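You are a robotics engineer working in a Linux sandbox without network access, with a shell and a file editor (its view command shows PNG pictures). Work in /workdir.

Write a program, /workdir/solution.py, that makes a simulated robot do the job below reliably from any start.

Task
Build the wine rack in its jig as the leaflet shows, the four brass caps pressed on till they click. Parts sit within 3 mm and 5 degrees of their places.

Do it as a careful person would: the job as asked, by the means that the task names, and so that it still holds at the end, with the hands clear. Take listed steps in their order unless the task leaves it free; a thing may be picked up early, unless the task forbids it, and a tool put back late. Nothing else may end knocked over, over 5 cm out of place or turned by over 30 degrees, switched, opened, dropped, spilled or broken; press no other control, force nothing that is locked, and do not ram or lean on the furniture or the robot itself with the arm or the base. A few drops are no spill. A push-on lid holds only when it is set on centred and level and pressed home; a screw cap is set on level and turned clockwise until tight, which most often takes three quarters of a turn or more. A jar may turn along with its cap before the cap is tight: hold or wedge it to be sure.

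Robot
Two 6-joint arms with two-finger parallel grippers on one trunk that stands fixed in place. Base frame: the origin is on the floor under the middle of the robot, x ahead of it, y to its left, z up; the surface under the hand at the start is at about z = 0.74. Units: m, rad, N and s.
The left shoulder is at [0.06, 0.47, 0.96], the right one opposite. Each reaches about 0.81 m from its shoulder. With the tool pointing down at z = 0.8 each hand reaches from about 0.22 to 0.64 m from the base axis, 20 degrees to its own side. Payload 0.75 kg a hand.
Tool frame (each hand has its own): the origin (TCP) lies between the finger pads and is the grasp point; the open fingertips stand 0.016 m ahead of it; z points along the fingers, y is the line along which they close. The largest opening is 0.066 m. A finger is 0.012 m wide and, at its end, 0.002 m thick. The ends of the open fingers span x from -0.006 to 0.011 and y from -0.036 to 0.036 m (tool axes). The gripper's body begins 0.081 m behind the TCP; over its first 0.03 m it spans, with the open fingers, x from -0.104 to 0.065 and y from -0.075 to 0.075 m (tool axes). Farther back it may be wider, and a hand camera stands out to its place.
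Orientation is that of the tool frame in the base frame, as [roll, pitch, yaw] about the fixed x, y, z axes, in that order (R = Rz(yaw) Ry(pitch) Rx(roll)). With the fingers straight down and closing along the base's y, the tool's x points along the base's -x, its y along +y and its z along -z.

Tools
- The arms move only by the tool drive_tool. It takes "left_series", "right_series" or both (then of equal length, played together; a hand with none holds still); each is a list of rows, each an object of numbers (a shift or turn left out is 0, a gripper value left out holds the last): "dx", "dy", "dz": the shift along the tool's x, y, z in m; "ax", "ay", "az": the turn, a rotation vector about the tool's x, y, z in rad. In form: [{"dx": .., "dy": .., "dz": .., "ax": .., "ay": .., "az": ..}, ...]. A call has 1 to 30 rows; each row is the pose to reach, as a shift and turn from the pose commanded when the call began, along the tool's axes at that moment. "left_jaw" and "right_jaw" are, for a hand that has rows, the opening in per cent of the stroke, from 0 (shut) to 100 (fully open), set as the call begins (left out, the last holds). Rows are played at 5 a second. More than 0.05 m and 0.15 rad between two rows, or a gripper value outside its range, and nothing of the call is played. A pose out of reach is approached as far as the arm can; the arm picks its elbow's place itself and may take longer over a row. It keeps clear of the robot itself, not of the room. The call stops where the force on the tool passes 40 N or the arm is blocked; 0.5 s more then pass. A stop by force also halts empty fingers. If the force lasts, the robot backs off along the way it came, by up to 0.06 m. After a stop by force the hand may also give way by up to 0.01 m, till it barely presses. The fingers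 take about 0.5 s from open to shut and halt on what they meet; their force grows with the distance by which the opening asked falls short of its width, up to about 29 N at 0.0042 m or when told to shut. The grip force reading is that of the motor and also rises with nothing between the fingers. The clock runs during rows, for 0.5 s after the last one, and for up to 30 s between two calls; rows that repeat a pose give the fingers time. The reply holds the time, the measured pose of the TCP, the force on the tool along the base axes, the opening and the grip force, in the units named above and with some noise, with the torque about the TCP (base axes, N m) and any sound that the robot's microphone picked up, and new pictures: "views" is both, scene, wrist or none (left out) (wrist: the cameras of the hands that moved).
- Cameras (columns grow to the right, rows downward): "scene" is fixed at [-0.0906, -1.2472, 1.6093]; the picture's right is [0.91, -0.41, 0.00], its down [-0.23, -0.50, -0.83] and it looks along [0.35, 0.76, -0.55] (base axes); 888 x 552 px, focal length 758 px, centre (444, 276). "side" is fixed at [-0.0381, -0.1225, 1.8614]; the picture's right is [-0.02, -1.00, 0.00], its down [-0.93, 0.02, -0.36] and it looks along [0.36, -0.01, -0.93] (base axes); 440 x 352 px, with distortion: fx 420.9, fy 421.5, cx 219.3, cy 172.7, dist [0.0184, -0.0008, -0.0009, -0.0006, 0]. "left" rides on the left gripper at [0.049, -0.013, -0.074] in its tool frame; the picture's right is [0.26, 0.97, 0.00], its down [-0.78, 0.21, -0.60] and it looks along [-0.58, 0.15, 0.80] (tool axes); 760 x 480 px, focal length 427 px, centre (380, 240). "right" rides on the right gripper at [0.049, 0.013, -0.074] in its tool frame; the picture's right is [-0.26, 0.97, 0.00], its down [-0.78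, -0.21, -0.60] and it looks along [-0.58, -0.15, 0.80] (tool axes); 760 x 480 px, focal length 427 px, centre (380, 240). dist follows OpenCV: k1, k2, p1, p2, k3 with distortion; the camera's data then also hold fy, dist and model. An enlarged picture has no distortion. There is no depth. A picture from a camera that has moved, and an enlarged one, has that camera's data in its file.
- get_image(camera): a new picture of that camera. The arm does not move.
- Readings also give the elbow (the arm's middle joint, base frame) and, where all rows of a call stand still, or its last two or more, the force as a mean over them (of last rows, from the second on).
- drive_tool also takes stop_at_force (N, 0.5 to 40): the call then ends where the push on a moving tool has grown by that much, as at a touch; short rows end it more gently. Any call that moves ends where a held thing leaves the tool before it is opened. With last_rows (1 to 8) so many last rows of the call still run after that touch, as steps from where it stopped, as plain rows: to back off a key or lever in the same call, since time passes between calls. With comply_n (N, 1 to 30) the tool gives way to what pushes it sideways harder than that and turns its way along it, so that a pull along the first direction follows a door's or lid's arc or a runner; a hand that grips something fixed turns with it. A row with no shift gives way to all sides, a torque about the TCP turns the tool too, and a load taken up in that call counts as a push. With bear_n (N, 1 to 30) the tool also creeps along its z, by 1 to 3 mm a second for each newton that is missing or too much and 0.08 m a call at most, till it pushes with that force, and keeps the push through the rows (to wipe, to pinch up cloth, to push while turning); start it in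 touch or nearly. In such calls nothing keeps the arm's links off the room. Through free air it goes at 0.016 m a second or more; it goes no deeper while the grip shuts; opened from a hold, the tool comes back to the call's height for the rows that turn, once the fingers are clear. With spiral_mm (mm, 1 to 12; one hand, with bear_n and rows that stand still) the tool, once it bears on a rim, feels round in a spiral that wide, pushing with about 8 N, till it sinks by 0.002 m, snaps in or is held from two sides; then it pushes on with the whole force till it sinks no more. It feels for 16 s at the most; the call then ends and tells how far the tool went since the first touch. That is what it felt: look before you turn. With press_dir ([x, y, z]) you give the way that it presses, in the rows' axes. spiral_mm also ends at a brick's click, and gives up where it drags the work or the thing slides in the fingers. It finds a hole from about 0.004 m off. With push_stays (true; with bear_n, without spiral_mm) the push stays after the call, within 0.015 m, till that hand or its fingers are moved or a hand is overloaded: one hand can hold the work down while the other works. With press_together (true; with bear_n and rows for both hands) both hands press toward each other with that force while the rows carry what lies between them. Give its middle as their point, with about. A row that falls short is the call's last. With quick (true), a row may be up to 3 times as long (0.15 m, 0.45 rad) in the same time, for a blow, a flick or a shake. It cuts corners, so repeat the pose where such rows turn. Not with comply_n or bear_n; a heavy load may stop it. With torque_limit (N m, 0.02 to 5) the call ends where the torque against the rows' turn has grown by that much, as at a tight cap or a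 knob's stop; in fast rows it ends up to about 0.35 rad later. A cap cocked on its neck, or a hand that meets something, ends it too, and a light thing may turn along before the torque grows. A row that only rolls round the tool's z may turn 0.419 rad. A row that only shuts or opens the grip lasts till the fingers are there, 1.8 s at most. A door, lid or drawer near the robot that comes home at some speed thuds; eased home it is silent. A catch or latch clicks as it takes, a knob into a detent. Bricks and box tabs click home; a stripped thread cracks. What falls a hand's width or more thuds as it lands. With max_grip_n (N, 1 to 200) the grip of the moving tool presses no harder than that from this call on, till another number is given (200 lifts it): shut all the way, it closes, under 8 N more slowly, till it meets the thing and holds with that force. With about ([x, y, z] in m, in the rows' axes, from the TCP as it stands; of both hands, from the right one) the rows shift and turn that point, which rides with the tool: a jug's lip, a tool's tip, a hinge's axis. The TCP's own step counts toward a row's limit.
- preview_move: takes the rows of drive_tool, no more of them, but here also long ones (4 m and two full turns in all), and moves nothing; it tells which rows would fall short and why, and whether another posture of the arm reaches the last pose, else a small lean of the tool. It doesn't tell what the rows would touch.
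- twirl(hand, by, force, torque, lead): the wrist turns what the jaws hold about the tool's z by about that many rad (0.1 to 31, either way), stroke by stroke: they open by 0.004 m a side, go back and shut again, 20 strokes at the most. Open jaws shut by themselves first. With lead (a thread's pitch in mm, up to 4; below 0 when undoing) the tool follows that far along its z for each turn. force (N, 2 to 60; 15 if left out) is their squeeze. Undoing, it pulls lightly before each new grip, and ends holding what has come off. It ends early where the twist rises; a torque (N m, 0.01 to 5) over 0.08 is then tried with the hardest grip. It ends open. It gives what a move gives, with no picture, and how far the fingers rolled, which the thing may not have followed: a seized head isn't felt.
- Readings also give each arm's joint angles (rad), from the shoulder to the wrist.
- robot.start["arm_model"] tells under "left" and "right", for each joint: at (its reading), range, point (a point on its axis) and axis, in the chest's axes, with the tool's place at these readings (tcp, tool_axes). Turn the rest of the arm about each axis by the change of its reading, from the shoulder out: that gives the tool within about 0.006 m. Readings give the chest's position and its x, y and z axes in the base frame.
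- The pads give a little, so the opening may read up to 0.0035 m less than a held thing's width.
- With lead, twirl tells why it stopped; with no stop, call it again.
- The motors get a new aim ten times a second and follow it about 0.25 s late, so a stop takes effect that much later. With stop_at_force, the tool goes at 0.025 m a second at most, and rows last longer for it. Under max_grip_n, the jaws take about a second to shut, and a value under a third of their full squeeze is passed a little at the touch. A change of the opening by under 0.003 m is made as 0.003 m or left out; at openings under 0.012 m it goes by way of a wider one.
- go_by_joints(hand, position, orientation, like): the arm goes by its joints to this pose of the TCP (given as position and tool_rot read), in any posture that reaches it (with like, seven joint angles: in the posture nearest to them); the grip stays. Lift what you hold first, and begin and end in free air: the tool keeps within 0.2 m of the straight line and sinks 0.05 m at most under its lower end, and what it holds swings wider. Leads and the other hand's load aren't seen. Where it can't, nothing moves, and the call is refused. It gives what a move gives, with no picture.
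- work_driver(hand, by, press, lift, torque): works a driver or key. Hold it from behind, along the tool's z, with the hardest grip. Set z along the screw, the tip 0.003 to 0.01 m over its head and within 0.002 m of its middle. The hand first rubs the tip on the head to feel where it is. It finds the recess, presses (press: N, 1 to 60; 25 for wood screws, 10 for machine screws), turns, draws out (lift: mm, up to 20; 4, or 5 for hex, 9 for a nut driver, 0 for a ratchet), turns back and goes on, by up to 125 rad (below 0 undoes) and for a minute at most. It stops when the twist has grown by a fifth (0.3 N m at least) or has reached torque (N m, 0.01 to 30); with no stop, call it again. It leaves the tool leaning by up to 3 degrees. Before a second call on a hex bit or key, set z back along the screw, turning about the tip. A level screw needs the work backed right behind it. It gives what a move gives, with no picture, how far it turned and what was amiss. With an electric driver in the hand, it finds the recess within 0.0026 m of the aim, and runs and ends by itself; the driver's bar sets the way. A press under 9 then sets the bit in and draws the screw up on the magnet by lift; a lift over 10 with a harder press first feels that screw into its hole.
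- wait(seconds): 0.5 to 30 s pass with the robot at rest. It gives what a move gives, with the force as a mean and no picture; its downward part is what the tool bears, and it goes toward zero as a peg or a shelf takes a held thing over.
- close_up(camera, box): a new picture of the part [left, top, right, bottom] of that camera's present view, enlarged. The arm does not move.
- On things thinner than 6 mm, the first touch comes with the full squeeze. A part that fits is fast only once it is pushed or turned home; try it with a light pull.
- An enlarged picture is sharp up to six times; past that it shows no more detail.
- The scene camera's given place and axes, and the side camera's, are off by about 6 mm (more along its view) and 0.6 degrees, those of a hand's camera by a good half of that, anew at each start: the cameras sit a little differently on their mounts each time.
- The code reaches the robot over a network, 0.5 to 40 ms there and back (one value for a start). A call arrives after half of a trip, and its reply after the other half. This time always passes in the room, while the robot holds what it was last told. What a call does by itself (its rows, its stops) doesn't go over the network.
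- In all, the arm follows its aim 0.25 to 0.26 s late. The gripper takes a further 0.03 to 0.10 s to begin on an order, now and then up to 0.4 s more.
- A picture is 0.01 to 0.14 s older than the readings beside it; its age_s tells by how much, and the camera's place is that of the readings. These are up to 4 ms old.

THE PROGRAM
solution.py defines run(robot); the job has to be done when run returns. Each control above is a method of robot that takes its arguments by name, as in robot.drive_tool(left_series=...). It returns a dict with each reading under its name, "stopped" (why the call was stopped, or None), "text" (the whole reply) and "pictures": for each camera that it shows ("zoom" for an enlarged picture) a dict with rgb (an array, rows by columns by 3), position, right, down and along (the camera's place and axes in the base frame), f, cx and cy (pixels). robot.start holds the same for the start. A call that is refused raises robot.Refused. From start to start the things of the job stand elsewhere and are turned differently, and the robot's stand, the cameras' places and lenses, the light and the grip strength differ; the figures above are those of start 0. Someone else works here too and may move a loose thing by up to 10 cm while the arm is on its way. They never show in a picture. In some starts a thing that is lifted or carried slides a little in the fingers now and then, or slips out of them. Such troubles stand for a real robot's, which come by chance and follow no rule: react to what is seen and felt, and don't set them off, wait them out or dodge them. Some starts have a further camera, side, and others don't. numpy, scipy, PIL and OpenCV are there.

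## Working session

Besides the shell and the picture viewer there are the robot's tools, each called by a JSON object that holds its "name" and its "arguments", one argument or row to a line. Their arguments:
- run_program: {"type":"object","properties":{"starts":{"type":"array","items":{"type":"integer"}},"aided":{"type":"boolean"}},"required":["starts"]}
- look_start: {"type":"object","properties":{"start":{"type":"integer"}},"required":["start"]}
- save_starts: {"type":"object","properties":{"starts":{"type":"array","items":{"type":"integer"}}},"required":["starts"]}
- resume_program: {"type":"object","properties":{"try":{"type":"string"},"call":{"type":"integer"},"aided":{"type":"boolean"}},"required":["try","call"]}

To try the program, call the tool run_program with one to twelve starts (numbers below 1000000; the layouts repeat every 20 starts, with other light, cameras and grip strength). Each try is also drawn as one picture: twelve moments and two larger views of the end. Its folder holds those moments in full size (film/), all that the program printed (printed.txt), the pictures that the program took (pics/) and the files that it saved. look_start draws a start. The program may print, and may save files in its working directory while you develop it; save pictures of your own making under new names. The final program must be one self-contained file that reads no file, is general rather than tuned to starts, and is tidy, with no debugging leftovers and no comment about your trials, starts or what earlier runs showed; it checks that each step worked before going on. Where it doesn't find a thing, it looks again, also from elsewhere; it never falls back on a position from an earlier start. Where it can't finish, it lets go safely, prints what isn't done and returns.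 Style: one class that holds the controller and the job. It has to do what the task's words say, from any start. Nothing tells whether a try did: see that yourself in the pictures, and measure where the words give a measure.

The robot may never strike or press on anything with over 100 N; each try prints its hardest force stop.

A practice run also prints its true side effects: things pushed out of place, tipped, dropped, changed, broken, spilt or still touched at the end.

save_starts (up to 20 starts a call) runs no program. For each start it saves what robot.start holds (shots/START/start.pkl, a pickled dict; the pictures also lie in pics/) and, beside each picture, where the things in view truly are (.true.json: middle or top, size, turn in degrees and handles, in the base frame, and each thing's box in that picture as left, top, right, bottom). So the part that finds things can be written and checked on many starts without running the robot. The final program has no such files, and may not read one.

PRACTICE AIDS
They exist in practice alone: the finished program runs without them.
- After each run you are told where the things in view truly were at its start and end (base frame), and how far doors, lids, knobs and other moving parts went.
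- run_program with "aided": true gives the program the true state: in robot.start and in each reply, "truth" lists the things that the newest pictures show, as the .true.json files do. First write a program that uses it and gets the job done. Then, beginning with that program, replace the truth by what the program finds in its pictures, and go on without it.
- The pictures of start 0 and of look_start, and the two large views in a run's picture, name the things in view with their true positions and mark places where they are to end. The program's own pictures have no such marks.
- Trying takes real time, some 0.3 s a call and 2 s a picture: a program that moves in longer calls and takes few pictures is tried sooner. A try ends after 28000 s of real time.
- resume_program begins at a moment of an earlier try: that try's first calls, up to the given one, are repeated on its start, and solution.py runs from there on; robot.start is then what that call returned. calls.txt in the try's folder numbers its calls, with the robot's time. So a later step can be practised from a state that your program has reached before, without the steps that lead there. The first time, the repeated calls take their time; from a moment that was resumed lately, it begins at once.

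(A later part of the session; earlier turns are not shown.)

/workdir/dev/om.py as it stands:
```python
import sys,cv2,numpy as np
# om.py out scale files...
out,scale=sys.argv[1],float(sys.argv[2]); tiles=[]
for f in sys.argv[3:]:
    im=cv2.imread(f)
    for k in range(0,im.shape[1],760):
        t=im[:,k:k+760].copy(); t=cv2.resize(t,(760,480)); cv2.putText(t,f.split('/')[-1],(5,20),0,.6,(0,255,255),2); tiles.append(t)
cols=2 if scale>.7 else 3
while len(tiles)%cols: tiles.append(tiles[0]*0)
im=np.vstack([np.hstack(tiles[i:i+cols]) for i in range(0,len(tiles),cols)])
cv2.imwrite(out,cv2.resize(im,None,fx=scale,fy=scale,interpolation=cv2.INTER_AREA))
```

{"name": "run_program", "arguments": {
  "starts": [64,65,66,67,68,69,70,71,74,76,80,100]
}}

```text
start 64: the program ran to its end; ended at 1462 s after 791 calls; force stops 0; side effects: none; picture: runs/031_start64/film.png
truly, at the start (base frame, m): oak rail middle [0.333, 0.237, 0.749], turned -96.0 degrees; oak rail middle [0.346, -0.399, 0.749], turned -89.0 degrees; oak cross bar middle [0.498, -0.364, 0.749], turned -89.0 degrees; oak cross bar middle [0.436, 0.206, 0.749], turned -95.0 degrees; dark cross bar middle [0.543, 0.242, 0.749], turned -89.0 degrees; dark key bar middle [0.596, -0.406, 0.749], turned -88.0 degrees; oak rail middle [0.385, 0.239, 0.749], turned -90.0 degrees; oak rail middle [0.292, -0.433, 0.749], turned 86.0 degrees; oak cross bar middle [0.418, -0.365, 0.749], turned -78.0 degrees; oak cross bar middle [0.495, 0.207, 0.749], turned -90.0 degrees; dark cross bar middle [0.545, -0.395, 0.749], turned -91.0 degrees; dark key bar middle [0.599, 0.224, 0.749], turned -93.0 degrees; oak post middle [0.648, 0.09, 0.819], turned 90.0 degrees; oak post middle [0.648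, 0.04, 0.819], turned 90.0 degrees; oak post middle [0.648, -0.01, 0.819], turned 90.0 degrees; oak post middle [0.648, -0.06, 0.819], turned 90.0 degrees
truly, at the end (base frame, m): oak rail middle [0.361, -0.085, 0.758], turned 90.0 degrees; oak rail middle [0.569, -0.085, 0.758], turned 90.0 degrees; oak cross bar middle [0.466, -0.189, 0.881], turned 180.0 degrees; oak cross bar middle [0.466, 0.019, 0.758], turned 0.0 degrees; dark cross bar middle [0.466, -0.085, 0.881], turned 0.0 degrees; dark key bar middle [0.466, -0.085, 0.758], turned -90.0 degrees; oak rail middle [0.362, -0.084, 0.881], turned 90.0 degrees; oak rail middle [0.57, -0.086, 0.881], turned -90.0 degrees; oak cross bar middle [0.466, -0.189, 0.758], turned 180.0 degrees; oak cross bar middle [0.466, 0.019, 0.881], turned 0.0 degrees; dark cross bar middle [0.466, -0.085, 0.758], turned 0.0 degrees; dark key bar middle [0.466, -0.085, 0.881], turned -90.0 degrees; oak post middle [0.361, 0.02, 0.824], turned -31.0 degrees; oak post middle [0.57, 0.018, 0.824], turned 30.0 degrees; oak post middle [0.362, -0.189, 0.824], turned 30.0 degrees; oak post middle [0.57, -0.19, 0.824], turned 45.0 degrees
The rack is built; all caps have clicked.
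built 20

start 65: the program ran to its end; ended at 1451 s after 776 calls; force stops 0; side effects: none; picture: runs/031_start65/film.png
truly, at the start (base frame, m): oak rail middle [0.252, 0.118, 0.749], turned -88.0 degrees; oak rail middle [0.346, -0.529, 0.749], turned -86.0 degrees; oak cross bar middle [0.44, -0.436, 0.749], turned -84.0 degrees; oak cross bar middle [0.381, 0.148, 0.749], turned -87.0 degrees; dark cross bar middle [0.496, 0.171, 0.749], turned -89.0 degrees; dark key bar middle [0.551, -0.462, 0.749], turned -90.0 degrees; oak rail middle [0.311, 0.136, 0.749], turned -85.0 degrees; oak rail middle [0.266, -0.351, 0.749], turned 93.0 degrees; oak cross bar middle [0.388, -0.434, 0.749], turned -90.0 degrees; oak cross bar middle [0.44, 0.163, 0.749], turned -85.0 degrees; dark cross bar middle [0.504, -0.459, 0.749], turned -87.0 degrees; dark key bar middle [0.537, 0.15, 0.749], turned -90.0 degrees; oak post middle [0.598, 0.04, 0.819], turned 90.0 degrees; oak post middle [0.598, -0.01, 0.819], turned 90.0 degrees; oak post middle [0.598, -0.06, 0.819], turned 90.0 degrees; oak post middle [0.598, -0.11, 0.819], turned 90.0 degrees
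truly, at the end (base frame, m): oak rail middle [0.312, -0.135, 0.881], turned -90.0 degrees; oak rail middle [0.52, -0.135, 0.881], turned -90.0 degrees; oak cross bar middle [0.416, -0.239, 0.758], turned 180.0 degrees; oak cross bar middle [0.416, -0.031, 0.881], turned 0.0 degrees; dark cross bar middle [0.416, -0.135, 0.881], turned -180.0 degrees; dark key bar middle [0.416, -0.135, 0.758], turned 90.0 degrees; oak rail middle [0.311, -0.135, 0.758], turned 90.0 degrees; oak rail middle [0.519, -0.135, 0.758], turned -90.0 degrees; oak cross bar middle [0.416, -0.239, 0.881], turned -180.0 degrees; oak cross bar middle [0.415, -0.031, 0.758], turned 0.0 degrees; dark cross bar middle [0.416, -0.135, 0.758], turned 180.0 degrees; dark key bar middle [0.416, -0.135, 0.881], turned -90.0 degrees; oak post middle [0.312, -0.031, 0.824], turned 14.0 degrees; oak post middle [0.312, -0.239, 0.824], turned 15.0 degrees; oak post middle [0.52, -0.239, 0.824], turned 14.0 degrees; oak post middle [0.519, -0.031, 0.824], turned 90.0 degrees
The rack is built; all caps have clicked.
built 20

start 66: the program ran to its end; ended at 1402 s after 786 calls; force stops 0; side effects: none; picture: runs/031_start66/film.png
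truly, at the start (base frame, m): oak rail middle [0.273, 0.195, 0.749], turned -85.0 degrees; oak rail middle [0.338, -0.454, 0.749], turned -88.0 degrees; oak cross bar middle [0.435, -0.423, 0.749], turned -96.0 degrees; oak cross bar middle [0.391, 0.188, 0.749], turned -94.0 degrees; dark cross bar middle [0.502, 0.187, 0.749], turned -87.0 degrees; dark key bar middle [0.567, -0.454, 0.749], turned -90.0 degrees; oak rail middle [0.329, 0.147, 0.749], turned -89.0 degrees; oak rail middle [0.259, -0.446, 0.749], turned -89.0 degrees; oak cross bar middle [0.388, -0.434, 0.749], turned -90.0 degrees; oak cross bar middle [0.458, 0.158, 0.749], turned -89.0 degrees; dark cross bar middle [0.521, -0.454, 0.749], turned -89.0 degrees; dark key bar middle [0.548, 0.138, 0.749], turned -91.0 degrees; oak post middle [0.598, 0.04, 0.819], turned 90.0 degrees; oak post middle [0.598, -0.01, 0.819], turned 90.0 degrees; oak post middle [0.598, -0.06, 0.819], turned 90.0 degrees; oak post middle [0.598, -0.11, 0.819], turned 90.0 degrees
truly, at the end (base frame, m): oak rail middle [0.311, -0.134, 0.881], turned 90.0 degrees; oak rail middle [0.52, -0.135, 0.881], turned 90.0 degrees; oak cross bar middle [0.415, -0.239, 0.758], turned 180.0 degrees; oak cross bar middle [0.416, -0.03, 0.881], turned 0.0 degrees; dark cross bar middle [0.416, -0.134, 0.881], turned 180.0 degrees; dark key bar middle [0.415, -0.135, 0.758], turned 90.0 degrees; oak rail middle [0.311, -0.134, 0.758], turned 90.0 degrees; oak rail middle [0.519, -0.135, 0.758], turned 90.0 degrees; oak cross bar middle [0.416, -0.238, 0.881], turned 180.0 degrees; oak cross bar middle [0.415, -0.031, 0.758], turned 0.0 degrees; dark cross bar middle [0.415, -0.135, 0.758], turned 180.0 degrees; dark key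 bar middle [0.416, -0.134, 0.881], turned -90.0 degrees; oak post middle [0.312, -0.03, 0.824], turned 14.0 degrees; oak post middle [0.311, -0.238, 0.824], turned 15.0 degrees; oak post middle [0.52, -0.03, 0.824], turned 90.0 degrees; oak post middle [0.519, -0.239, 0.824], turned -30.0 degrees
The rack is built; all caps have clicked.
built 20

start 67: the program ran to its end; ended at 1325 s after 748 calls; force stops 0; side effects: none; picture: runs/031_start67/film.png
truly, at the start (base frame, m): oak rail middle [0.253, 0.234, 0.749], turned -90.0 degrees; oak rail middle [0.325, -0.352, 0.749], turned -93.0 degrees; oak cross bar middle [0.438, -0.421, 0.749], turned -88.0 degrees; oak cross bar middle [0.389, 0.224, 0.749], turned -91.0 degrees; dark cross bar middle [0.496, 0.223, 0.749], turned -85.0 degrees; dark key bar middle [0.543, -0.368, 0.749], turned -89.0 degrees; oak rail middle [0.322, 0.222, 0.749], turned -89.0 degrees; oak rail middle [0.265, -0.407, 0.749], turned -96.0 degrees; oak cross bar middle [0.376, -0.376, 0.749], turned 87.0 degrees; oak cross bar middle [0.438, 0.211, 0.749], turned -94.0 degrees; dark cross bar middle [0.489, -0.367, 0.749], turned -89.0 degrees; dark key bar middle [0.552, 0.223, 0.749], turned -94.0 degrees; oak post middle [0.598, 0.09, 0.819], turned 90.0 degrees; oak post middle [0.598, 0.04, 0.819], turned 90.0 degrees; oak post middle [0.598, -0.01, 0.819], turned 90.0 degrees; oak post middle [0.598, -0.06, 0.819], turned 90.0 degrees
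truly, at the end (base frame, m): oak rail middle [0.311, -0.085, 0.758], turned 90.0 degrees; oak rail middle [0.519, -0.085, 0.758], turned 90.0 degrees; oak cross bar middle [0.415, -0.189, 0.758], turned 180.0 degrees; oak cross bar middle [0.415, 0.019, 0.758], turned 0.0 degrees; dark cross bar middle [0.415, -0.085, 0.881], turned 0.0 degrees; dark key bar middle [0.415, -0.085, 0.758], turned 90.0 degrees; oak rail middle [0.311, -0.085, 0.881], turned 90.0 degrees; oak rail middle [0.519, -0.085, 0.881], turned 90.0 degrees; oak cross bar middle [0.415, -0.189, 0.881], turned 0.0 degrees; oak cross bar middle [0.415, 0.019, 0.881], turned 0.0 degrees; dark cross bar middle [0.415, -0.085, 0.758], turned 0.0 degrees; dark key bar middle [0.415, -0.084, 0.881], turned -90.0 degrees; oak post middle [0.311, 0.019, 0.824], turned -45.0 degrees; oak post middle [0.519, 0.019, 0.824], turned 75.0 degrees; oak post middle [0.312, -0.189, 0.824], turned 31.0 degrees; oak post middle [0.52, -0.189, 0.824], turned 30.0 degrees
The rack is built; all caps have clicked.
built 20

start 68: the program ran to its end; ended at 1351 s after 773 calls; force stops 0; side effects: none; picture: runs/031_start68/film.png
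truly, at the start (base frame, m): oak rail middle [0.303, 0.01, 0.749], turned 82.0 degrees; oak rail middle [0.393, -0.375, 0.749], turned -92.0 degrees; oak cross bar middle [0.477, -0.371, 0.749], turned -91.0 degrees; oak cross bar middle [0.446, 0.238, 0.749], turned -91.0 degrees; dark cross bar middle [0.546, 0.216, 0.749], turned -93.0 degrees; dark key bar middle [0.657, -0.424, 0.749], turned 86.0 degrees; oak rail middle [0.385, 0.23, 0.749], turned -82.0 degrees; oak rail middle [0.323, -0.342, 0.749], turned 98.0 degrees; oak cross bar middle [0.438, -0.384, 0.749], turned -90.0 degrees; oak cross bar middle [0.489, 0.199, 0.749], turned -89.0 degrees; dark cross bar middle [0.554, -0.482, 0.749], turned -80.0 degrees; dark key bar middle [0.606, 0.233, 0.749], turned -93.0 degrees; oak post middle [0.648, 0.09, 0.819], turned 90.0 degrees; oak post middle [0.648, 0.04, 0.819], turned 90.0 degrees; oak post middle [0.648, -0.01, 0.819], turned 90.0 degrees; oak post middle [0.648, -0.06, 0.819], turned 90.0 degrees
truly, at the end (base frame, m): oak rail middle [0.361, -0.085, 0.758], turned 90.0 degrees; oak rail middle [0.569, -0.085, 0.881], turned -90.0 degrees; oak cross bar middle [0.465, -0.189, 0.758], turned 180.0 degrees; oak cross bar middle [0.465, 0.019, 0.758], turned 0.0 degrees; dark cross bar middle [0.466, -0.085, 0.881], turned 0.0 degrees; dark key bar middle [0.465, -0.085, 0.758], turned 90.0 degrees; oak rail middle [0.361, -0.085, 0.881], turned 90.0 degrees; oak rail middle [0.569, -0.085, 0.758], turned -90.0 degrees; oak cross bar middle [0.465, -0.189, 0.881], turned 180.0 degrees; oak cross bar middle [0.465, 0.019, 0.881], turned 0.0 degrees; dark cross bar middle [0.465, -0.085, 0.758], turned 0.0 degrees; dark key bar middle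 [0.465, -0.085, 0.881], turned -90.0 degrees; oak post middle [0.361, 0.019, 0.824], turned -31.0 degrees; oak post middle [0.569, 0.019, 0.824], turned 30.0 degrees; oak post middle [0.361, -0.189, 0.824], turned 31.0 degrees; oak post middle [0.569, -0.189, 0.824], turned 44.0 degrees
The rack is built; all caps have clicked.
built 20

start 69: the program ran to its end; ended at 1529 s after 866 calls; force stops 0; side effects: none; picture: runs/031_start69/film.png
truly, at the start (base frame, m): oak rail middle [0.27, 0.073, 0.749], turned 88.0 degrees; oak rail middle [0.34, -0.407, 0.749], turned -91.0 degrees; oak cross bar middle [0.439, -0.376, 0.749], turned -87.0 degrees; oak cross bar middle [0.515, 0.231, 0.749], turned -86.0 degrees; dark cross bar middle [0.638, 0.242, 0.749], turned -88.0 degrees; dark key bar middle [0.556, -0.428, 0.749], turned -83.0 degrees; oak rail middle [0.356, 0.182, 0.749], turned -77.0 degrees; oak rail middle [0.264, -0.381, 0.749], turned -96.0 degrees; oak cross bar middle [0.383, -0.352, 0.749], turned -89.0 degrees; oak cross bar middle [0.443, 0.183, 0.749], turned -82.0 degrees; dark cross bar middle [0.489, -0.388, 0.749], turned -91.0 degrees; dark key bar middle [0.577, 0.245, 0.749], turned -94.0 degrees; oak post middle [0.598, 0.09, 0.819], turned 90.0 degrees; oak post middle [0.598, 0.04, 0.819], turned 90.0 degrees; oak post middle [0.598, -0.01, 0.819], turned 90.0 degrees; oak post middle [0.598, -0.06, 0.819], turned 90.0 degrees
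truly, at the end (base frame, m): oak rail middle [0.311, -0.085, 0.758], turned -90.0 degrees; oak rail middle [0.52, -0.085, 0.881], turned 90.0 degrees; oak cross bar middle [0.416, -0.189, 0.881], turned 180.0 degrees; oak cross bar middle [0.415, 0.019, 0.758], turned 0.0 degrees; dark cross bar middle [0.416, -0.085, 0.881], turned 0.0 degrees; dark key bar middle [0.415, -0.085, 0.758], turned -90.0 degrees; oak rail middle [0.312, -0.085, 0.881], turned 90.0 degrees; oak rail middle [0.519, -0.085, 0.758], turned 90.0 degrees; oak cross bar middle [0.415, -0.189, 0.758], turned 180.0 degrees; oak cross bar middle [0.416, 0.019, 0.881], turned 0.0 degrees; dark cross bar middle [0.415, -0.085, 0.758], turned 180.0 degrees; dark key bar middle [0.416, -0.085, 0.881], turned -90.0 degrees; oak post middle [0.311, 0.019, 0.824], turned -46.0 degrees; oak post middle [0.519, 0.018, 0.824], turned 74.0 degrees; oak post middle [0.312, -0.189, 0.824], turned 30.0 degrees; oak post middle [0.519, -0.189, 0.824], turned 33.0 degrees
The rack is built; all caps have clicked.
built 20

start 70: the program ran to its end; ended at 1437 s after 798 calls; force stops 0; side effects: none; picture: runs/031_start70/film.png
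truly, at the start (base frame, m): oak rail middle [0.314, 0.303, 0.749], turned -94.0 degrees; oak rail middle [0.392, -0.278, 0.749], turned -89.0 degrees; oak cross bar middle [0.495, -0.326, 0.749], turned -97.0 degrees; oak cross bar middle [0.442, 0.312, 0.749], turned -92.0 degrees; dark cross bar middle [0.543, 0.328, 0.749], turned -84.0 degrees; dark key bar middle [0.603, -0.303, 0.749], turned -90.0 degrees; oak rail middle [0.377, 0.321, 0.749], turned -95.0 degrees; oak rail middle [0.315, -0.288, 0.749], turned 73.0 degrees; oak cross bar middle [0.438, -0.308, 0.749], turned -92.0 degrees; oak cross bar middle [0.492, 0.314, 0.749], turned -91.0 degrees; dark cross bar middle [0.551, -0.317, 0.749], turned -87.0 degrees; dark key bar middle [0.643, 0.342, 0.749], turned -109.0 degrees; oak post middle [0.648, 0.19, 0.819], turned 90.0 degrees; oak post middle [0.648, 0.14, 0.819], turned 90.0 degrees; oak post middle [0.648, 0.09, 0.819], turned 90.0 degrees; oak post middle [0.648, 0.04, 0.819], turned 90.0 degrees
truly, at the end (base frame, m): oak rail middle [0.361, 0.015, 0.758], turned 90.0 degrees; oak rail middle [0.569, 0.015, 0.758], turned 90.0 degrees; oak cross bar middle [0.466, -0.089, 0.758], turned 0.0 degrees; oak cross bar middle [0.465, 0.119, 0.758], turned 0.0 degrees; dark cross bar middle [0.465, 0.015, 0.758], turned 0.0 degrees; dark key bar middle [0.465, 0.014, 0.881], turned -90.0 degrees; oak rail middle [0.569, 0.015, 0.881], turned -90.0 degrees; oak rail middle [0.361, 0.014, 0.881], turned -90.0 degrees; oak cross bar middle [0.465, -0.09, 0.881], turned 0.0 degrees; oak cross bar middle [0.465, 0.118, 0.881], turned 0.0 degrees; dark cross bar middle [0.465, 0.015, 0.881], turned -180.0 degrees; dark key bar middle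 [0.465, 0.015, 0.758], turned 90.0 degrees; oak post middle [0.362, -0.09, 0.824], turned 45.0 degrees; oak post middle [0.362, 0.119, 0.824], turned -45.0 degrees; oak post middle [0.57, 0.119, 0.824], turned 28.0 degrees; oak post middle [0.569, -0.089, 0.824], turned 44.0 degrees
The rack is built; all caps have clicked.
built 20

start 71: the program ran to its end; ended at 1378 s after 764 calls; force stops 0; side effects: none; picture: runs/031_start71/film.png
truly, at the start (base frame, m): oak rail middle [0.295, 0.185, 0.749], turned -89.0 degrees; oak rail middle [0.382, -0.518, 0.749], turned -96.0 degrees; oak cross bar middle [0.478, -0.352, 0.749], turned -92.0 degrees; oak cross bar middle [0.437, 0.205, 0.749], turned -96.0 degrees; dark cross bar middle [0.552, 0.242, 0.749], turned -85.0 degrees; dark key bar middle [0.616, -0.405, 0.749], turned -89.0 degrees; oak rail middle [0.369, 0.206, 0.749], turned -83.0 degrees; oak rail middle [0.308, -0.337, 0.749], turned -90.0 degrees; oak cross bar middle [0.434, -0.394, 0.749], turned -89.0 degrees; oak cross bar middle [0.492, 0.214, 0.749], turned -91.0 degrees; dark cross bar middle [0.54, -0.413, 0.749], turned -87.0 degrees; dark key bar middle [0.598, 0.201, 0.749], turned -90.0 degrees; oak post middle [0.648, 0.09, 0.819], turned 90.0 degrees; oak post middle [0.648, 0.04, 0.819], turned 90.0 degrees; oak post middle [0.648, -0.01, 0.819], turned 90.0 degrees; oak post middle [0.648, -0.06, 0.819], turned 90.0 degrees
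truly, at the end (base frame, m): oak rail middle [0.361, -0.085, 0.881], turned 90.0 degrees; oak rail middle [0.569, -0.085, 0.881], turned -90.0 degrees; oak cross bar middle [0.465, -0.189, 0.881], turned 180.0 degrees; oak cross bar middle [0.465, 0.019, 0.881], turned 0.0 degrees; dark cross bar middle [0.465, -0.085, 0.881], turned 0.0 degrees; dark key bar middle [0.465, -0.085, 0.758], turned -90.0 degrees; oak rail middle [0.361, -0.085, 0.758], turned 90.0 degrees; oak rail middle [0.569, -0.085, 0.758], turned 90.0 degrees; oak cross bar middle [0.465, -0.189, 0.758], turned -180.0 degrees; oak cross bar middle [0.465, 0.019, 0.758], turned 0.0 degrees; dark cross bar middle [0.465, -0.085, 0.758], turned 0.0 degrees; dark key bar middle [0.465, -0.085, 0.881], turned -90.0 degrees; oak post middle [0.361, 0.018, 0.824], turned -30.0 degrees; oak post middle [0.569, 0.019, 0.824], turned 29.0 degrees; oak post middle [0.361, -0.189, 0.824], turned 30.0 degrees; oak post middle [0.569, -0.189, 0.824], turned 165.0 degrees
The rack is built; all caps have clicked.
built 20

start 74: the program ran to its end; ended at 1298 s after 717 calls; force stops 0; side effects: none; picture: runs/031_start74/film.png
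truly, at the start (base frame, m): oak rail middle [0.328, 0.328, 0.749], turned -95.0 degrees; oak rail middle [0.398, -0.306, 0.749], turned -88.0 degrees; oak cross bar middle [0.489, -0.266, 0.749], turned -93.0 degrees; oak cross bar middle [0.426, 0.335, 0.749], turned -90.0 degrees; dark cross bar middle [0.557, 0.292, 0.749], turned -89.0 degrees; dark key bar middle [0.6, -0.286, 0.749], turned -90.0 degrees; oak rail middle [0.379, 0.338, 0.749], turned -93.0 degrees; oak rail middle [0.318, -0.241, 0.749], turned 89.0 degrees; oak cross bar middle [0.442, -0.293, 0.749], turned -88.0 degrees; oak cross bar middle [0.479, 0.306, 0.749], turned -97.0 degrees; dark cross bar middle [0.546, -0.33, 0.749], turned -85.0 degrees; dark key bar middle [0.6, 0.313, 0.749], turned -91.0 degrees; oak post middle [0.648, 0.19, 0.819], turned 90.0 degrees; oak post middle [0.648, 0.14, 0.819], turned 90.0 degrees; oak post middle [0.648, 0.09, 0.819], turned 90.0 degrees; oak post middle [0.648, 0.04, 0.819], turned 90.0 degrees
truly, at the end (base frame, m): oak rail middle [0.361, 0.015, 0.881], turned 90.0 degrees; oak rail middle [0.569, 0.015, 0.758], turned -90.0 degrees; oak cross bar middle [0.464, -0.089, 0.758], turned 0.0 degrees; oak cross bar middle [0.465, 0.119, 0.881], turned 0.0 degrees; dark cross bar middle [0.465, 0.015, 0.758], turned 0.0 degrees; dark key bar middle [0.465, 0.015, 0.881], turned -90.0 degrees; oak rail middle [0.569, 0.015, 0.881], turned -90.0 degrees; oak rail middle [0.361, 0.015, 0.758], turned -90.0 degrees; oak cross bar middle [0.464, -0.089, 0.881], turned 180.0 degrees; oak cross bar middle [0.466, 0.119, 0.758], turned 0.0 degrees; dark cross bar middle [0.465, 0.015, 0.881], turned 180.0 degrees; dark key bar middle [0.465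, 0.015, 0.758], turned -90.0 degrees; oak post middle [0.36, -0.089, 0.824], turned 45.0 degrees; oak post middle [0.362, 0.119, 0.824], turned -14.0 degrees; oak post middle [0.569, 0.119, 0.824], turned 30.0 degrees; oak post middle [0.569, -0.089, 0.824], turned 45.0 degrees
The rack is built; all caps have clicked.
built 20

start 76: the program ran to its end; ended at 1415 s after 767 calls; force stops 0; side effects: none; picture: runs/031_start76/film.png
truly, at the start (base frame, m): oak rail middle [0.305, 0.256, 0.749], turned -91.0 degrees; oak rail middle [0.387, -0.369, 0.749], turned 94.0 degrees; oak cross bar middle [0.485, -0.285, 0.749], turned -86.0 degrees; oak cross bar middle [0.444, 0.331, 0.749], turned -94.0 degrees; dark cross bar middle [0.544, 0.288, 0.749], turned -85.0 degrees; dark key bar middle [0.61, -0.314, 0.749], turned -95.0 degrees; oak rail middle [0.365, 0.324, 0.749], turned -98.0 degrees; oak rail middle [0.312, -0.27, 0.749], turned -94.0 degrees; oak cross bar middle [0.437, -0.257, 0.749], turned -89.0 degrees; oak cross bar middle [0.494, 0.325, 0.749], turned -90.0 degrees; dark cross bar middle [0.536, -0.262, 0.749], turned -87.0 degrees; dark key bar middle [0.6, 0.313, 0.749], turned -91.0 degrees; oak post middle [0.648, 0.19, 0.819], turned 90.0 degrees; oak post middle [0.648, 0.14, 0.819], turned 90.0 degrees; oak post middle [0.648, 0.09, 0.819], turned 90.0 degrees; oak post middle [0.648, 0.04, 0.819], turned 90.0 degrees
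truly, at the end (base frame, m): oak rail middle [0.361, 0.014, 0.881], turned 90.0 degrees; oak rail middle [0.569, 0.015, 0.758], turned -90.0 degrees; oak cross bar middle [0.464, -0.089, 0.758], turned 0.0 degrees; oak cross bar middle [0.466, 0.119, 0.881], turned 0.0 degrees; dark cross bar middle [0.465, 0.015, 0.758], turned 0.0 degrees; dark key bar middle [0.465, 0.015, 0.881], turned -90.0 degrees; oak rail middle [0.569, 0.015, 0.881], turned -90.0 degrees; oak rail middle [0.361, 0.015, 0.758], turned 90.0 degrees; oak cross bar middle [0.464, -0.089, 0.881], turned 0.0 degrees; oak cross bar middle [0.465, 0.119, 0.758], turned 0.0 degrees; dark cross bar middle [0.465, 0.015, 0.881], turned -180.0 degrees; dark key bar middle [0.465, 0.015, 0.758], turned -90.0 degrees; oak post middle [0.361, -0.09, 0.824], turned 45.0 degrees; oak post middle [0.361, 0.118, 0.824], turned -14.0 degrees; oak post middle [0.569, 0.119, 0.824], turned 31.0 degrees; oak post middle [0.568, -0.089, 0.824], turned 45.0 degrees
The rack is built; all caps have clicked.
built 20

start 80: the program ran to its end; ended at 1522 s after 808 calls; force stops 0; side effects: none; picture: runs/031_start80/film.png
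truly, at the start (base frame, m): oak rail middle [0.27, 0.169, 0.749], turned -92.0 degrees; oak rail middle [0.338, -0.46, 0.749], turned -91.0 degrees; oak cross bar middle [0.435, -0.45, 0.749], turned -92.0 degrees; oak cross bar middle [0.394, 0.183, 0.749], turned -93.0 degrees; dark cross bar middle [0.487, 0.136, 0.749], turned -91.0 degrees; dark key bar middle [0.6, -0.488, 0.749], turned 95.0 degrees; oak rail middle [0.33, 0.168, 0.749], turned -99.0 degrees; oak rail middle [0.273, -0.402, 0.749], turned -86.0 degrees; oak cross bar middle [0.388, -0.428, 0.749], turned -90.0 degrees; oak cross bar middle [0.442, 0.164, 0.749], turned -91.0 degrees; dark cross bar middle [0.494, -0.43, 0.749], turned -84.0 degrees; dark key bar middle [0.536, 0.136, 0.749], turned -92.0 degrees; oak post middle [0.598, 0.04, 0.819], turned 90.0 degrees; oak post middle [0.598, -0.01, 0.819], turned 90.0 degrees; oak post middle [0.598, -0.06, 0.819], turned 90.0 degrees; oak post middle [0.598, -0.11, 0.819], turned 90.0 degrees
truly, at the end (base frame, m): oak rail middle [0.312, -0.135, 0.881], turned 90.0 degrees; oak rail middle [0.52, -0.135, 0.881], turned 90.0 degrees; oak cross bar middle [0.416, -0.239, 0.758], turned -180.0 degrees; oak cross bar middle [0.416, -0.031, 0.758], turned -180.0 degrees; dark cross bar middle [0.416, -0.135, 0.881], turned 0.0 degrees; dark key bar middle [0.416, -0.135, 0.758], turned -90.0 degrees; oak rail middle [0.311, -0.135, 0.758], turned 90.0 degrees; oak rail middle [0.519, -0.135, 0.758], turned 90.0 degrees; oak cross bar middle [0.416, -0.239, 0.881], turned -180.0 degrees; oak cross bar middle [0.416, -0.031, 0.881], turned 0.0 degrees; dark cross bar middle [0.416, -0.135, 0.758], turned -180.0 degrees; dark key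 bar middle [0.416, -0.135, 0.881], turned -90.0 degrees; oak post middle [0.312, -0.031, 0.824], turned 14.0 degrees; oak post middle [0.52, -0.031, 0.824], turned 105.0 degrees; oak post middle [0.52, -0.239, 0.824], turned 15.0 degrees; oak post middle [0.312, -0.239, 0.824], turned -59.0 degrees
The rack is built; all caps have clicked.
built 20

start 100: the program ran to its end; ended at 2091 s after 1112 calls; force stops 2, the hardest at 40 N; side effects: none; picture: runs/031_start100/film.png
truly, at the start (base frame, m): oak rail middle [0.27, 0.169, 0.749], turned -92.0 degrees; oak rail middle [0.338, -0.46, 0.749], turned -91.0 degrees; oak cross bar middle [0.435, -0.45, 0.749], turned -92.0 degrees; oak cross bar middle [0.394, 0.183, 0.749], turned -93.0 degrees; dark cross bar middle [0.487, 0.136, 0.749], turned -91.0 degrees; dark key bar middle [0.6, -0.488, 0.749], turned 95.0 degrees; oak rail middle [0.33, 0.168, 0.749], turned -98.0 degrees; oak rail middle [0.273, -0.402, 0.749], turned -86.0 degrees; oak cross bar middle [0.388, -0.428, 0.749], turned -90.0 degrees; oak cross bar middle [0.442, 0.164, 0.749], turned -91.0 degrees; dark cross bar middle [0.494, -0.43, 0.749], turned -84.0 degrees; dark key bar middle [0.536, 0.136, 0.749], turned -92.0 degrees; oak post middle [0.598, 0.04, 0.819], turned 90.0 degrees; oak post middle [0.598, -0.01, 0.819], turned 90.0 degrees; oak post middle [0.598, -0.06, 0.819], turned 90.0 degrees; oak post middle [0.598, -0.11, 0.819], turned 90.0 degrees
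truly, at the end (base frame, m): oak rail middle [0.311, -0.135, 0.758], turned 90.0 degrees; oak rail middle [0.52, -0.135, 0.881], turned 90.0 degrees; oak cross bar middle [0.416, -0.239, 0.758], turned 180.0 degrees; oak cross bar middle [0.415, -0.031, 0.758], turned 180.0 degrees; dark cross bar middle [0.416, -0.135, 0.881], turned 0.0 degrees; dark key bar middle [0.415, -0.135, 0.758], turned -90.0 degrees; oak rail middle [0.312, -0.135, 0.881], turned 90.0 degrees; oak rail middle [0.519, -0.135, 0.758], turned 90.0 degrees; oak cross bar middle [0.416, -0.239, 0.881], turned -180.0 degrees; oak cross bar middle [0.415, -0.031, 0.881], turned 0.0 degrees; dark cross bar middle [0.415, -0.135, 0.758], turned 180.0 degrees; dark key bar middle [0.416, -0.135, 0.881], turned -90.0 degrees; oak post middle [0.311, -0.032, 0.824], turned 14.0 degrees; oak post middle [0.52, -0.239, 0.824], turned 19.0 degrees; oak post middle [0.312, -0.239, 0.824], turned 15.0 degrees; oak post middle [0.519, -0.031, 0.824], turned 91.0 degrees
The rack is built; all caps have clicked.
built 20
```

```bash
cd /workdir/dev; for d in ../runs/031_*; do echo "$d snaps $(grep -c 'HEARD snap' $d/dbg.txt) $(grep -E 'HEARD' $d/dbg.txt | grep -v snap | cut -c1-50 | tr '\n' ';') stops $(grep -c STOP $d/dbg.txt) lose $(grep -c LOSE $d/dbg.txt) takeF $(grep -c 'take False' $d/dbg.txt) enterF $(grep -c 'enter False' $d/dbg.txt) aside $(grep -c ASIDE $d/dbg.txt)"; done; grep -E 'PLAN|False|LOSE|survey|STOP|failed|ASIDE|LETGO|EXC|END' ../runs/031_start100/dbg.txt | sed -n 8,90p | cut -c1-170
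```

```text
../runs/031_start100 snaps 4  stops 3 lose 4 takeF 1 enterF 13 aside 1
../runs/031_start64 snaps 4  stops 1 lose 2 takeF 1 enterF 0 aside 0
../runs/031_start65 snaps 4  stops 0 lose 0 takeF 1 enterF 0 aside 0
../runs/031_start66 snaps 4  stops 0 lose 1 takeF 1 enterF 3 aside 0
../runs/031_start67 snaps 4  stops 0 lose 0 takeF 0 enterF 0 aside 0
../runs/031_start68 snaps 4  stops 0 lose 0 takeF 0 enterF 0 aside 0
../runs/031_start69 snaps 4 560 1007    HEARD thud; stops 1 lose 2 takeF 0 enterF 2 aside 0
../runs/031_start70 snaps 4  stops 0 lose 0 takeF 0 enterF 1 aside 0
../runs/031_start71 snaps 4  stops 0 lose 0 takeF 0 enterF 0 aside 0
../runs/031_start74 snaps 4  stops 0 lose 0 takeF 0 enterF 0 aside 0
../runs/031_start76 snaps 4  stops 0 lose 1 takeF 1 enterF 0 aside 0
../runs/031_start80 snaps 4  stops 0 lose 0 takeF 2 enterF 1 aside 0
64 114 survey [] []
64 114 PLAN 0 cap right cost 1.3 tilt 24 roll 0 at [-0.0,-0.0,8.6] from [167.8,-34.4,-8.0] to [176.0,-148.0,-8.0] 7.8s
84 166 PLAN 0 rail right cost 0.3 tilt 36 roll 0 at [20.0,0.0,1.0] from [-142.5,-267.7,1.0] to [104.0,0.0,9.0] 14.2s
113 228 PLAN 1 rail left cost 0.2 tilt 30 roll 0 at [-20.0,0.0,0.8] from [-84.8,303.3,0.7] to [-104.0,0.0,9.0] 17.2s
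123 265    STOP stopped in row 7 (left hand): the held thing left the tool; the commanded pose is now the 
123 265   travel failed left [ 0.04 -0.33  0.02  0.73  1.17  3.08]
123 265  LOSE rail [-81.1,297.0,206.4]
136 285 survey [] []
136 285 PLAN 1 rail left cost 0.3 tilt 24 roll 0 at [-20.0,0.0,0.6] from [-145.1,304.4,0.9] to [-104.0,0.0,9.0] 16.3s
163 355 PLAN 2 cross left cost 0.2 tilt 24 roll 0 at [-20.0,0.0,0.6] from [-20.6,318.6,0.4] to [0.0,104.0,9.0] 11.7s
189 413  enter False [[-1.3,-0.8,-2.9],[-1.2,-0.3,-6.6]]
197 425  enter False [[-1.2,-0.4,-3.2],[-1.2,-0.6,-6.6]]
205 436  enter False [[-0.8,-1.4,-3.4],[-0.8,0.1,-6.6]]
213 448  enter False [[-1.3,0.4,-2.9],[-1.3,-0.0,-7.2]]
221 460  enter False [[-1.0,-0.2,-2.8],[-1.0,1.1,-6.7]]
229 470  enter False [[-1.2,-0.9,-3.1],[-1.2,-1.1,-5.4]]
233 474    STOP stopped in row 6 (left hand): the force on the tool passed its limit at 40 N (the readings
238 483  enter False [[-0.8,2.9,-18.3],[-0.8,3.1,-21.8]]
242 487    STOP stopped in row 7 (left hand): the force on the tool passed its limit at 40 N (the readings
247 496  enter False [[-1.4,2.8,-19.5],[-1.3,2.8,-23.6]]
255 509  enter False [[0.5,5.6,-19.2],[0.5,8.5,-22.3]]
263 521  enter False [[-1.1,3.8,-19.9],[-1.0,3.4,-25.1]]
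264 522  ASIDE
264 522  LETGO
264 522  LOSE cross [-0.9,100.6,41.0]
279 549 survey [] []
279 549 PLAN 2 cross right cost 0.0 tilt 6 roll 0 at [-20.0,0.0,-0.5] from [-0.8,95.0,18.1] to [0.0,104.0,9.0] 6.5s
303 594  enter False [[-1.2,0.7,-2.2],[-1.2,0.6,-5.8]]
312 604  enter False [[-0.3,3.9,-0.5],[-0.1,0.4,8.1]]
322 616 PLAN 3 cross right cost 0.0 tilt 6 roll 0 at [-20.0,0.0,-0.5] from [20.5,-315.0,0.9] to [0.0,-104.0,9.0] 17.6s
350 673 PLAN 4 middle right cost 0.0 tilt 6 roll 0 at [-20.0,0.0,-0.5] from [84.8,-294.9,0.2] to [0.0,0.0,9.0] 11.9s
354 693  take False width 30.0
354 693 PLAN 4 middle right cost 0.0 tilt 6 roll 0 at [20.0,0.0,-0.5] from [80.0,-295.9,0.0] to [0.0,0.0,9.0] 11.5s
386 750 PLAN 5 key right cost 0.1 tilt 12 roll 0 at [20.0,0.0,-0.1] from [186.7,-353.2,-0.2] to [0.0,0.0,9.0] 8.6s
417 807 PLAN 6 rail left cost 2.4 tilt -174 roll 0 at [20.0,-0.0,-7.5] from [-71.0,241.2,4.5] to [-16.0,284.0,4.5] 34.0s
439 873  LOSE rail [-28.2,288.9,1.5]
439 873  release False [-12.2,4.9,-3.0]
452 898 survey [] []
452 898 PLAN 6 rail left cost 2.4 tilt 6 roll 57 at [-20.0,7.5,0.0] from [-24.4,286.0,1.9] to [-16.0,284.0,4.5] 17.1s
474 960   obs False l 0.0mm 0.00d part [0.0,0.0,0.0] [-0.0, -0.0, 0.0]  [sup 0.53 part 24,32/134 fill 0.77] [sup 0.55 part 47,59/133 fill 0.91] [sup 0.54 part 46,58/135 f
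474 960  LOSE rail [-15.5,284.0,4.9]
474 960  release False [0.5,-0.0,0.4]
531 1049 survey [] []
531 1049 PLAN 6 middle left cost 1.8 tilt 24 roll 0 at [-34.0,0.0,0.6] from [72.3,271.4,-0.1] to [-112.0,284.0,1.0] 21.8s
597 1189 survey [] []
597 1189 PLAN 6 post right cost 0.4 tilt 42 roll 0 at [0.0,0.0,65.1] from [182.7,75.3,13.6] to [-104.0,-104.0,18.0] 24.1s
634 1286 PLAN 7 post left cost 0.2 tilt 36 roll 0 at [0.0,-0.0,50.0] from [182.6,174.6,13.5] to [-104.0,104.0,18.0] 13.5s
670 1370 PLAN 8 post right cost 0.6 tilt 48 roll 0 at [0.0,0.0,65.1] from [182.9,125.8,13.7] to [104.0,-104.0,18.0] 11.8s
704 1438 PLAN 9 post right cost 0.1 tilt 36 roll 0 at [0.0,0.0,50.0] from [183.1,25.1,13.0] to [104.0,104.0,18.0] 7.8s
736 1492 PLAN 10 cap right cost 3.1 tilt -35 roll 12 at [0.3,0.1,13.0] from [221.2,56.4,-8.0] to [128.0,-172.0,-8.0] 8.5s
759 1538 PLAN 10 rail right cost 0.2 tilt 18 roll 0 at [20.0,0.0,0.3] from [-76.7,-325.5,0.2] to [104.0,0.0,132.0] 4.9s
792 1592 PLAN 11 rail left cost 0.3 tilt 36 roll 0 at [20.0,0.0,1.0] from [-21.9,284.2,0.4] to [-104.0,0.0,132.0] 0.9s
823 1638 PLAN 12 cross left cost 0.1 tilt 24 roll 0 at [20.0,0.0,0.6] from [26.8,299.0,0.5] to [0.0,104.0,132.0] 1.8s
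853 1688 PLAN 13 cross right cost 0.1 tilt 6 roll 0 at [20.0,0.0,-0.5] from [-27.6,-294.5,0.0] to [0.0,-104.0,132.0] 0.8s
885 1732 PLAN 14 middle right cost 0.4 tilt -30 roll 0 at [20.0,-0.0,0.8] from [-113.3,286.0,0.0] to [0.0,0.0,132.0] 1.0s
913 1783  enter False [[0.5,0.3,-9.7],[0.5,0.9,-5.3]]
926 1794 PLAN 15 key left cost 0.5 tilt 36 roll 0 at [34.0,0.0,1.0] from [121.4,272.5,-1.0] to [0.0,0.0,132.0] 0.8s
959 1846 PLAN 16 cap right cost 0.0 tilt 6 roll 0 at [-0.0,0.0,7.5] from [130.6,-396.8,-8.2] to [-104.0,-104.0,143.0] 3.5s
995 1904 PLAN 17 cap left cost 0.3 tilt 30 roll 0 at [0.0,0.0,8.8] from [197.7,233.3,-8.1] to [-104.0,104.0,143.0] 2.6s
1030 1958 PLAN 18 cap right cost 0.0 tilt 12 roll 0 at [-0.0,-0.0,7.9] from [128.9,-169.2,-8.2] to [104.0,-104.0,143.0] 1.5s
1066 2008 PLAN 19 cap right cost 0.2 tilt 30 roll 0 at [0.0,0.0,8.8] from [175.9,-148.2,-8.8] to [104.0,104.0,143.0] 0.7s
1112 2091 END built 20 cpu 630
```

```bash
cd /workdir/dev; sed -n '/^163 /,/^322 /p' ../runs/031_start100/dbg.txt | grep -vE '^(19[89]|20[0-9]|21[0-9]|22[0-2]|24[89]|25[0-9]|26[0-3]) ' | cut -c1-185; ls ../runs/031_start100/o0{18,22,23,30}*; python3 om.py m1.png 0.8 ../runs/031_start100/o0184.jpg ../runs/031_start100/o0240.jpg 2>&1 | tail -1
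```

```text
163 355   obs True l 0.2mm 0.09d r 0.2mm 0.04d part [0.2,0.0,-0.3] [-0.1, -0.1, 0.1]  [sup 0.63 part 370,484/540 fill 0.92] 0.9s
163 355  release True [-0.4,-0.2,0.8]
163 355 PLAN 2 cross left cost 0.2 tilt 24 roll 0 at [-20.0,0.0,0.6] from [-20.6,318.6,0.4] to [0.0,104.0,9.0] 11.7s
167 377   obs True l 0.3mm 0.15d part [0.2,0.3,0.3] [-0.0, 0.0, 0.3]  [sup 0.70 part 129,162/165 fill 0.87] 0.2s
168 380   settle True 1 [[-1.0,1.1,1.6],[-1.0,1.1,1.6]]
169 381   settle True 1 [[0.4,0.3,-1.6],[0.4,0.3,-1.6]]
172 384   obs True l 0.3mm 0.08d part [-0.2,0.1,0.0] [0.1, -0.2, 0.1]  [sup 0.69 part 144,190/202 fill 0.76] 0.3s
172 384  take True width 18.9
178 400  watcher True [72.8,-193.5,119.2] 0.4s
180 400   obs True l 0.7mm 0.09d r 0.8mm 0.43d part [-0.0,0.0,-0.0] [0.1, -0.0, -0.1]  [sup 0.64 part 343,475/509 fill 0.81] 0.6s
182 403   settle True 2 [[-0.2,-0.1,-2.0],[-0.2,0.6,-2.0]]
184 403   obs True l 0.5mm 0.05d r 0.2mm 0.06d part [0.4,0.0,-0.3] [0.1, -2.2, -0.2]  [sup 0.63 part 329,460/508 fill 0.87] 0.5s
184 403   dip [[0.3,0.1,-10.9],[0.5,0.2,-2.8]]
185 406   dip [[-2.2,1.7,-3.7],[-2.2,0.9,-5.3]]
186 407   dip [[-1.7,1.7,-3.1],[-1.7,1.0,-6.4]]
187 409   dip [[-1.2,0.6,-3.1],[-1.2,0.6,-6.5]]
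188 411   dip [[-1.1,-0.4,-3.2],[-1.1,0.5,-6.4]]
189 413   dip [[-1.3,-0.8,-2.9],[-1.2,-0.3,-6.6]]
189 413  enter False [[-1.3,-0.8,-2.9],[-1.2,-0.3,-6.6]]
192 414   obs True l 0.6mm 0.09d r 0.2mm 0.09d part [1.4,0.0,-0.7] [0.2, -6.8, -0.0]  [sup 0.47 part 149,214/502 fill 0.78] [sup 0.62 part 309,446/486 fill 0.80] 1.5s
192 414   dip [[-1.4,-1.7,-12.8],[-0.4,-0.8,7.3]]
193 418   dip [[-2.4,1.6,-3.8],[-2.4,1.5,-5.6]]
194 420   dip [[-2.3,2.2,-3.3],[-2.3,1.7,-6.3]]
195 421   dip [[-1.2,-0.2,-2.9],[-1.2,0.2,-6.0]]
196 423   dip [[-1.2,-0.0,-2.6],[-1.2,-0.1,-6.4]]
197 425   dip [[-1.2,-0.4,-3.2],[-1.2,-0.6,-6.6]]
197 425  enter False [[-1.2,-0.4,-3.2],[-1.2,-0.6,-6.6]]
224 461   obs True l 0.3mm 0.23d r 0.1mm 0.09d part [0.3,0.1,0.5] [0.1, -3.9, -0.2]  [sup 0.52 part 161,215/431 fill 0.88] 0.6s
224 461   dip [[-2.1,0.6,-8.6],[-1.8,0.9,2.4]]
225 463   dip [[-1.9,1.4,-2.9],[-1.8,2.1,-5.3]]
226 465   dip [[-1.3,0.3,-3.1],[-1.3,1.1,-5.1]]
227 467   dip [[-1.2,-0.1,-3.2],[-1.2,0.6,-5.6]]
228 469   dip [[-1.2,-1.4,-3.0],[-1.2,-0.5,-5.6]]
229 470   dip [[-1.2,-0.9,-3.1],[-1.2,-1.1,-5.4]]
229 470  enter False [[-1.2,-0.9,-3.1],[-1.2,-1.1,-5.4]]
232 472   obs True l 0.5mm 0.26d r 0.2mm 0.10d part [1.9,-0.1,-0.8] [-0.3, -5.2, 0.6]  [sup 0.63 part 252,346/406 fill 0.85] 0.5s
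232 472   dip [[-1.0,-1.7,-12.2],[-0.2,1.9,5.0]]
233 474    STOP stopped in row 6 (left hand): the force on the tool passed its limit at 40 N (the readings
233 474   dip [[-0.3,7.0,-17.6],[-0.2,12.6,-21.0]]
235 477   dip [[-0.2,6.8,-17.7],[-0.2,12.0,-21.5]]
236 479   dip [[-0.4,5.3,-17.8],[-0.4,7.9,-21.2]]
237 481   dip [[-0.7,4.8,-18.0],[-0.6,6.2,-21.3]]
238 483   dip [[-0.8,2.9,-18.3],[-0.8,3.1,-21.8]]
238 483  enter False [[-0.8,2.9,-18.3],[-0.8,3.1,-21.8]]
241 484   obs True l 0.3mm 0.04d r 0.1mm 0.11d part [0.0,-0.0,-0.5] [-0.2, -0.4, -0.0]  [sup 0.66 part 296,393/425 fill 0.86] 0.7s
241 484   dip [[-0.9,-1.0,-19.3],[-0.9,-1.8,-21.8]]
242 487    STOP stopped in row 7 (left hand): the force on the tool passed its limit at 40 N (the readings
242 487   dip [[-1.2,7.3,-18.5],[-1.1,13.1,-22.2]]
244 490   dip [[-1.0,6.7,-18.7],[-1.0,11.1,-22.5]]
245 492   dip [[-1.2,5.6,-18.8],[-1.1,9.1,-22.6]]
246 494   dip [[-1.1,4.0,-19.4],[-1.1,5.2,-23.7]]
247 496   dip [[-1.4,2.8,-19.5],[-1.3,2.8,-23.6]]
247 496  enter False [[-1.4,2.8,-19.5],[-1.3,2.8,-23.6]]
264 522  ASIDE
264 522  LETGO
264 522  LOSE cross [-0.9,100.6,41.0]
273 540   obs True r 0.2mm 0.05d  0.4s
276 544   obs True r 0.1mm 0.10d  0.4s
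279 549   obs True r 0.2mm 0.08d  0.4s
279 549 survey [] []
279 549 PLAN 2 cross right cost 0.0 tilt 6 roll 0 at [-20.0,0.0,-0.5] from [-0.8,95.0,18.1] to [0.0,104.0,9.0] 6.5s
282 563   obs True r 0.4mm 0.04d part [0.3,0.1,-0.0] [0.2, 0.0, 0.1]  [sup 0.64 part 143,192/223 fill 0.95] 0.3s
283 564   settle True 1 [[-0.3,-0.2,1.3],[-0.3,-0.2,1.3]]
284 566   settle True 1 [[-0.2,0.3,1.0],[-0.2,0.3,1.0]]
287 569   obs True r 0.3mm 0.04d part [0.0,-0.2,0.1] [0.8, -0.4, 0.3]  [sup 0.64 part 142,206/241 fill 0.89] 0.4s
287 569  take True width 18.9
292 579  watcher True [90.7,186.7,117.6] 0.5s
294 579   obs True r 0.5mm 0.09d l 0.9mm 0.16d part [0.1,0.1,-0.2] [0.2, 0.3, 0.0]  [sup 0.55 part 278,433/487 fill 0.78] 0.8s
296 583   settle True 2 [[-0.7,-1.1,-1.1],[-0.7,-1.2,-1.4]]
298 583   obs True r 0.3mm 0.06d l 0.2mm 0.11d part [0.7,0.0,-0.4] [-0.4, -3.2, -0.1]  [sup 0.53 part 287,488/550 fill 0.71] 1.2s
298 583   dip [[-0.6,-1.2,-12.1],[-0.3,-1.6,-0.8]]
299 586   dip [[-2.5,-3.5,-4.7],[-2.5,-2.7,-7.1]]
300 588   dip [[-1.9,-1.5,-4.3],[-1.8,-1.7,-7.5]]
301 590   dip [[-1.1,1.4,-2.1],[-1.1,0.9,-5.4]]
302 592   dip [[-1.1,0.6,-2.4],[-1.1,0.5,-5.7]]
303 594   dip [[-1.2,0.7,-2.2],[-1.2,0.6,-5.8]]
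303 594  enter False [[-1.2,0.7,-2.2],[-1.2,0.6,-5.8]]
306 595   obs True r 0.5mm 0.07d l 0.1mm 0.03d part [1.4,0.1,-1.6] [-0.2, -6.5, -0.3]  [sup 0.44 part 156,262/584 fill 0.66] [sup 0.54 part 276,499/537 fill 0.72] 1.7s
306 595   dip [[-1.8,1.1,-15.2],[-0.9,0.1,3.8]]
307 599   dip [[-2.4,-1.8,-5.3],[-2.4,-0.6,-7.4]]
308 601   dip [[-2.3,-2.6,-4.3],[-2.3,-1.3,-7.4]]
309 602   dip [[-0.7,0.2,-3.0],[-0.7,0.3,-6.1]]
310 604   dip [[0.2,3.5,4.0],[0.3,1.5,2.8]]
312 604   obs True r 0.3mm 0.13d l 0.1mm 0.08d part [0.8,-0.1,-0.7] [-0.3, -2.6, -0.4]  [sup 0.50 part 243,434/514 fill 0.72] 1.7s
312 604  enter False [[-0.3,3.9,-0.5],[-0.1,0.4,8.1]]
315 608   obs True r 0.1mm 0.08d l 0.1mm 0.04d part [0.0,-0.0,-0.1] [-0.2, -0.1, -0.1]  [sup 0.53 part 270,462/532 fill 0.73] 1.0s
315 608   dip [[0.9,4.0,-13.2],[1.0,1.2,-4.9]]
316 611   dip [[0.7,0.9,7.7],[0.7,0.8,8.3]]
318 611   obs True r 0.2mm 0.08d l 0.1mm 0.01d part [0.0,-0.1,0.1] [-0.2, -0.0, 0.0]  [sup 0.52 part 247,429/494 fill 0.72] 1.9s
318 611  enter True [[0.7,0.9,7.8],[0.7,1.2,8.4]]
318 611  lower True [[0.7,0.9,-1.2],[0.7,1.2,-0.6]]
322 616   obs True r 0.1mm 0.07d l 0.0mm 0.02d part [0.0,-0.2,-0.9] [0.0, -0.1, -0.0]  [sup 0.57 part 326,493/530 fill 0.79] 2.0s
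../runs/031_start100/o0180.jpg
../runs/031_start100/o0184.jpg
../runs/031_start100/o0224.jpg
../runs/031_start100/o0232.jpg
../runs/031_start100/o0306.jpg
AttributeError: 'NoneType' object has no attribute 'shape'
```

```bash
cd /workdir/dev; cat om.py; python3 - <<'EOF'
import cv2,numpy as np
ims=[cv2.imread('../runs/031_start100/o%04d.jpg'%n) for n in (184,192,232)]
cv2.imwrite('m1.png',cv2.resize(np.vstack(ims),None,fx=.9,fy=.9))
EOF
```

```text
import sys,cv2,numpy as np
# om.py out scale files...
out,scale=sys.argv[1],float(sys.argv[2]); tiles=[]
for f in sys.argv[3:]:
    im=cv2.imread(f)
    for k in range(0,im.shape[1],760):
        t=im[:,k:k+760].copy(); t=cv2.resize(t,(760,480)); cv2.putText(t,f.split('/')[-1],(5,20),0,.6,(0,255,255),2); tiles.append(t)
cols=2 if scale>.7 else 3
while len(tiles)%cols: tiles.append(tiles[0]*0)
im=np.vstack([np.hstack(tiles[i:i+cols]) for i in range(0,len(tiles),cols)])
cv2.imwrite(out,cv2.resize(im,None,fx=scale,fy=scale,interpolation=cv2.INTER_AREA))
```

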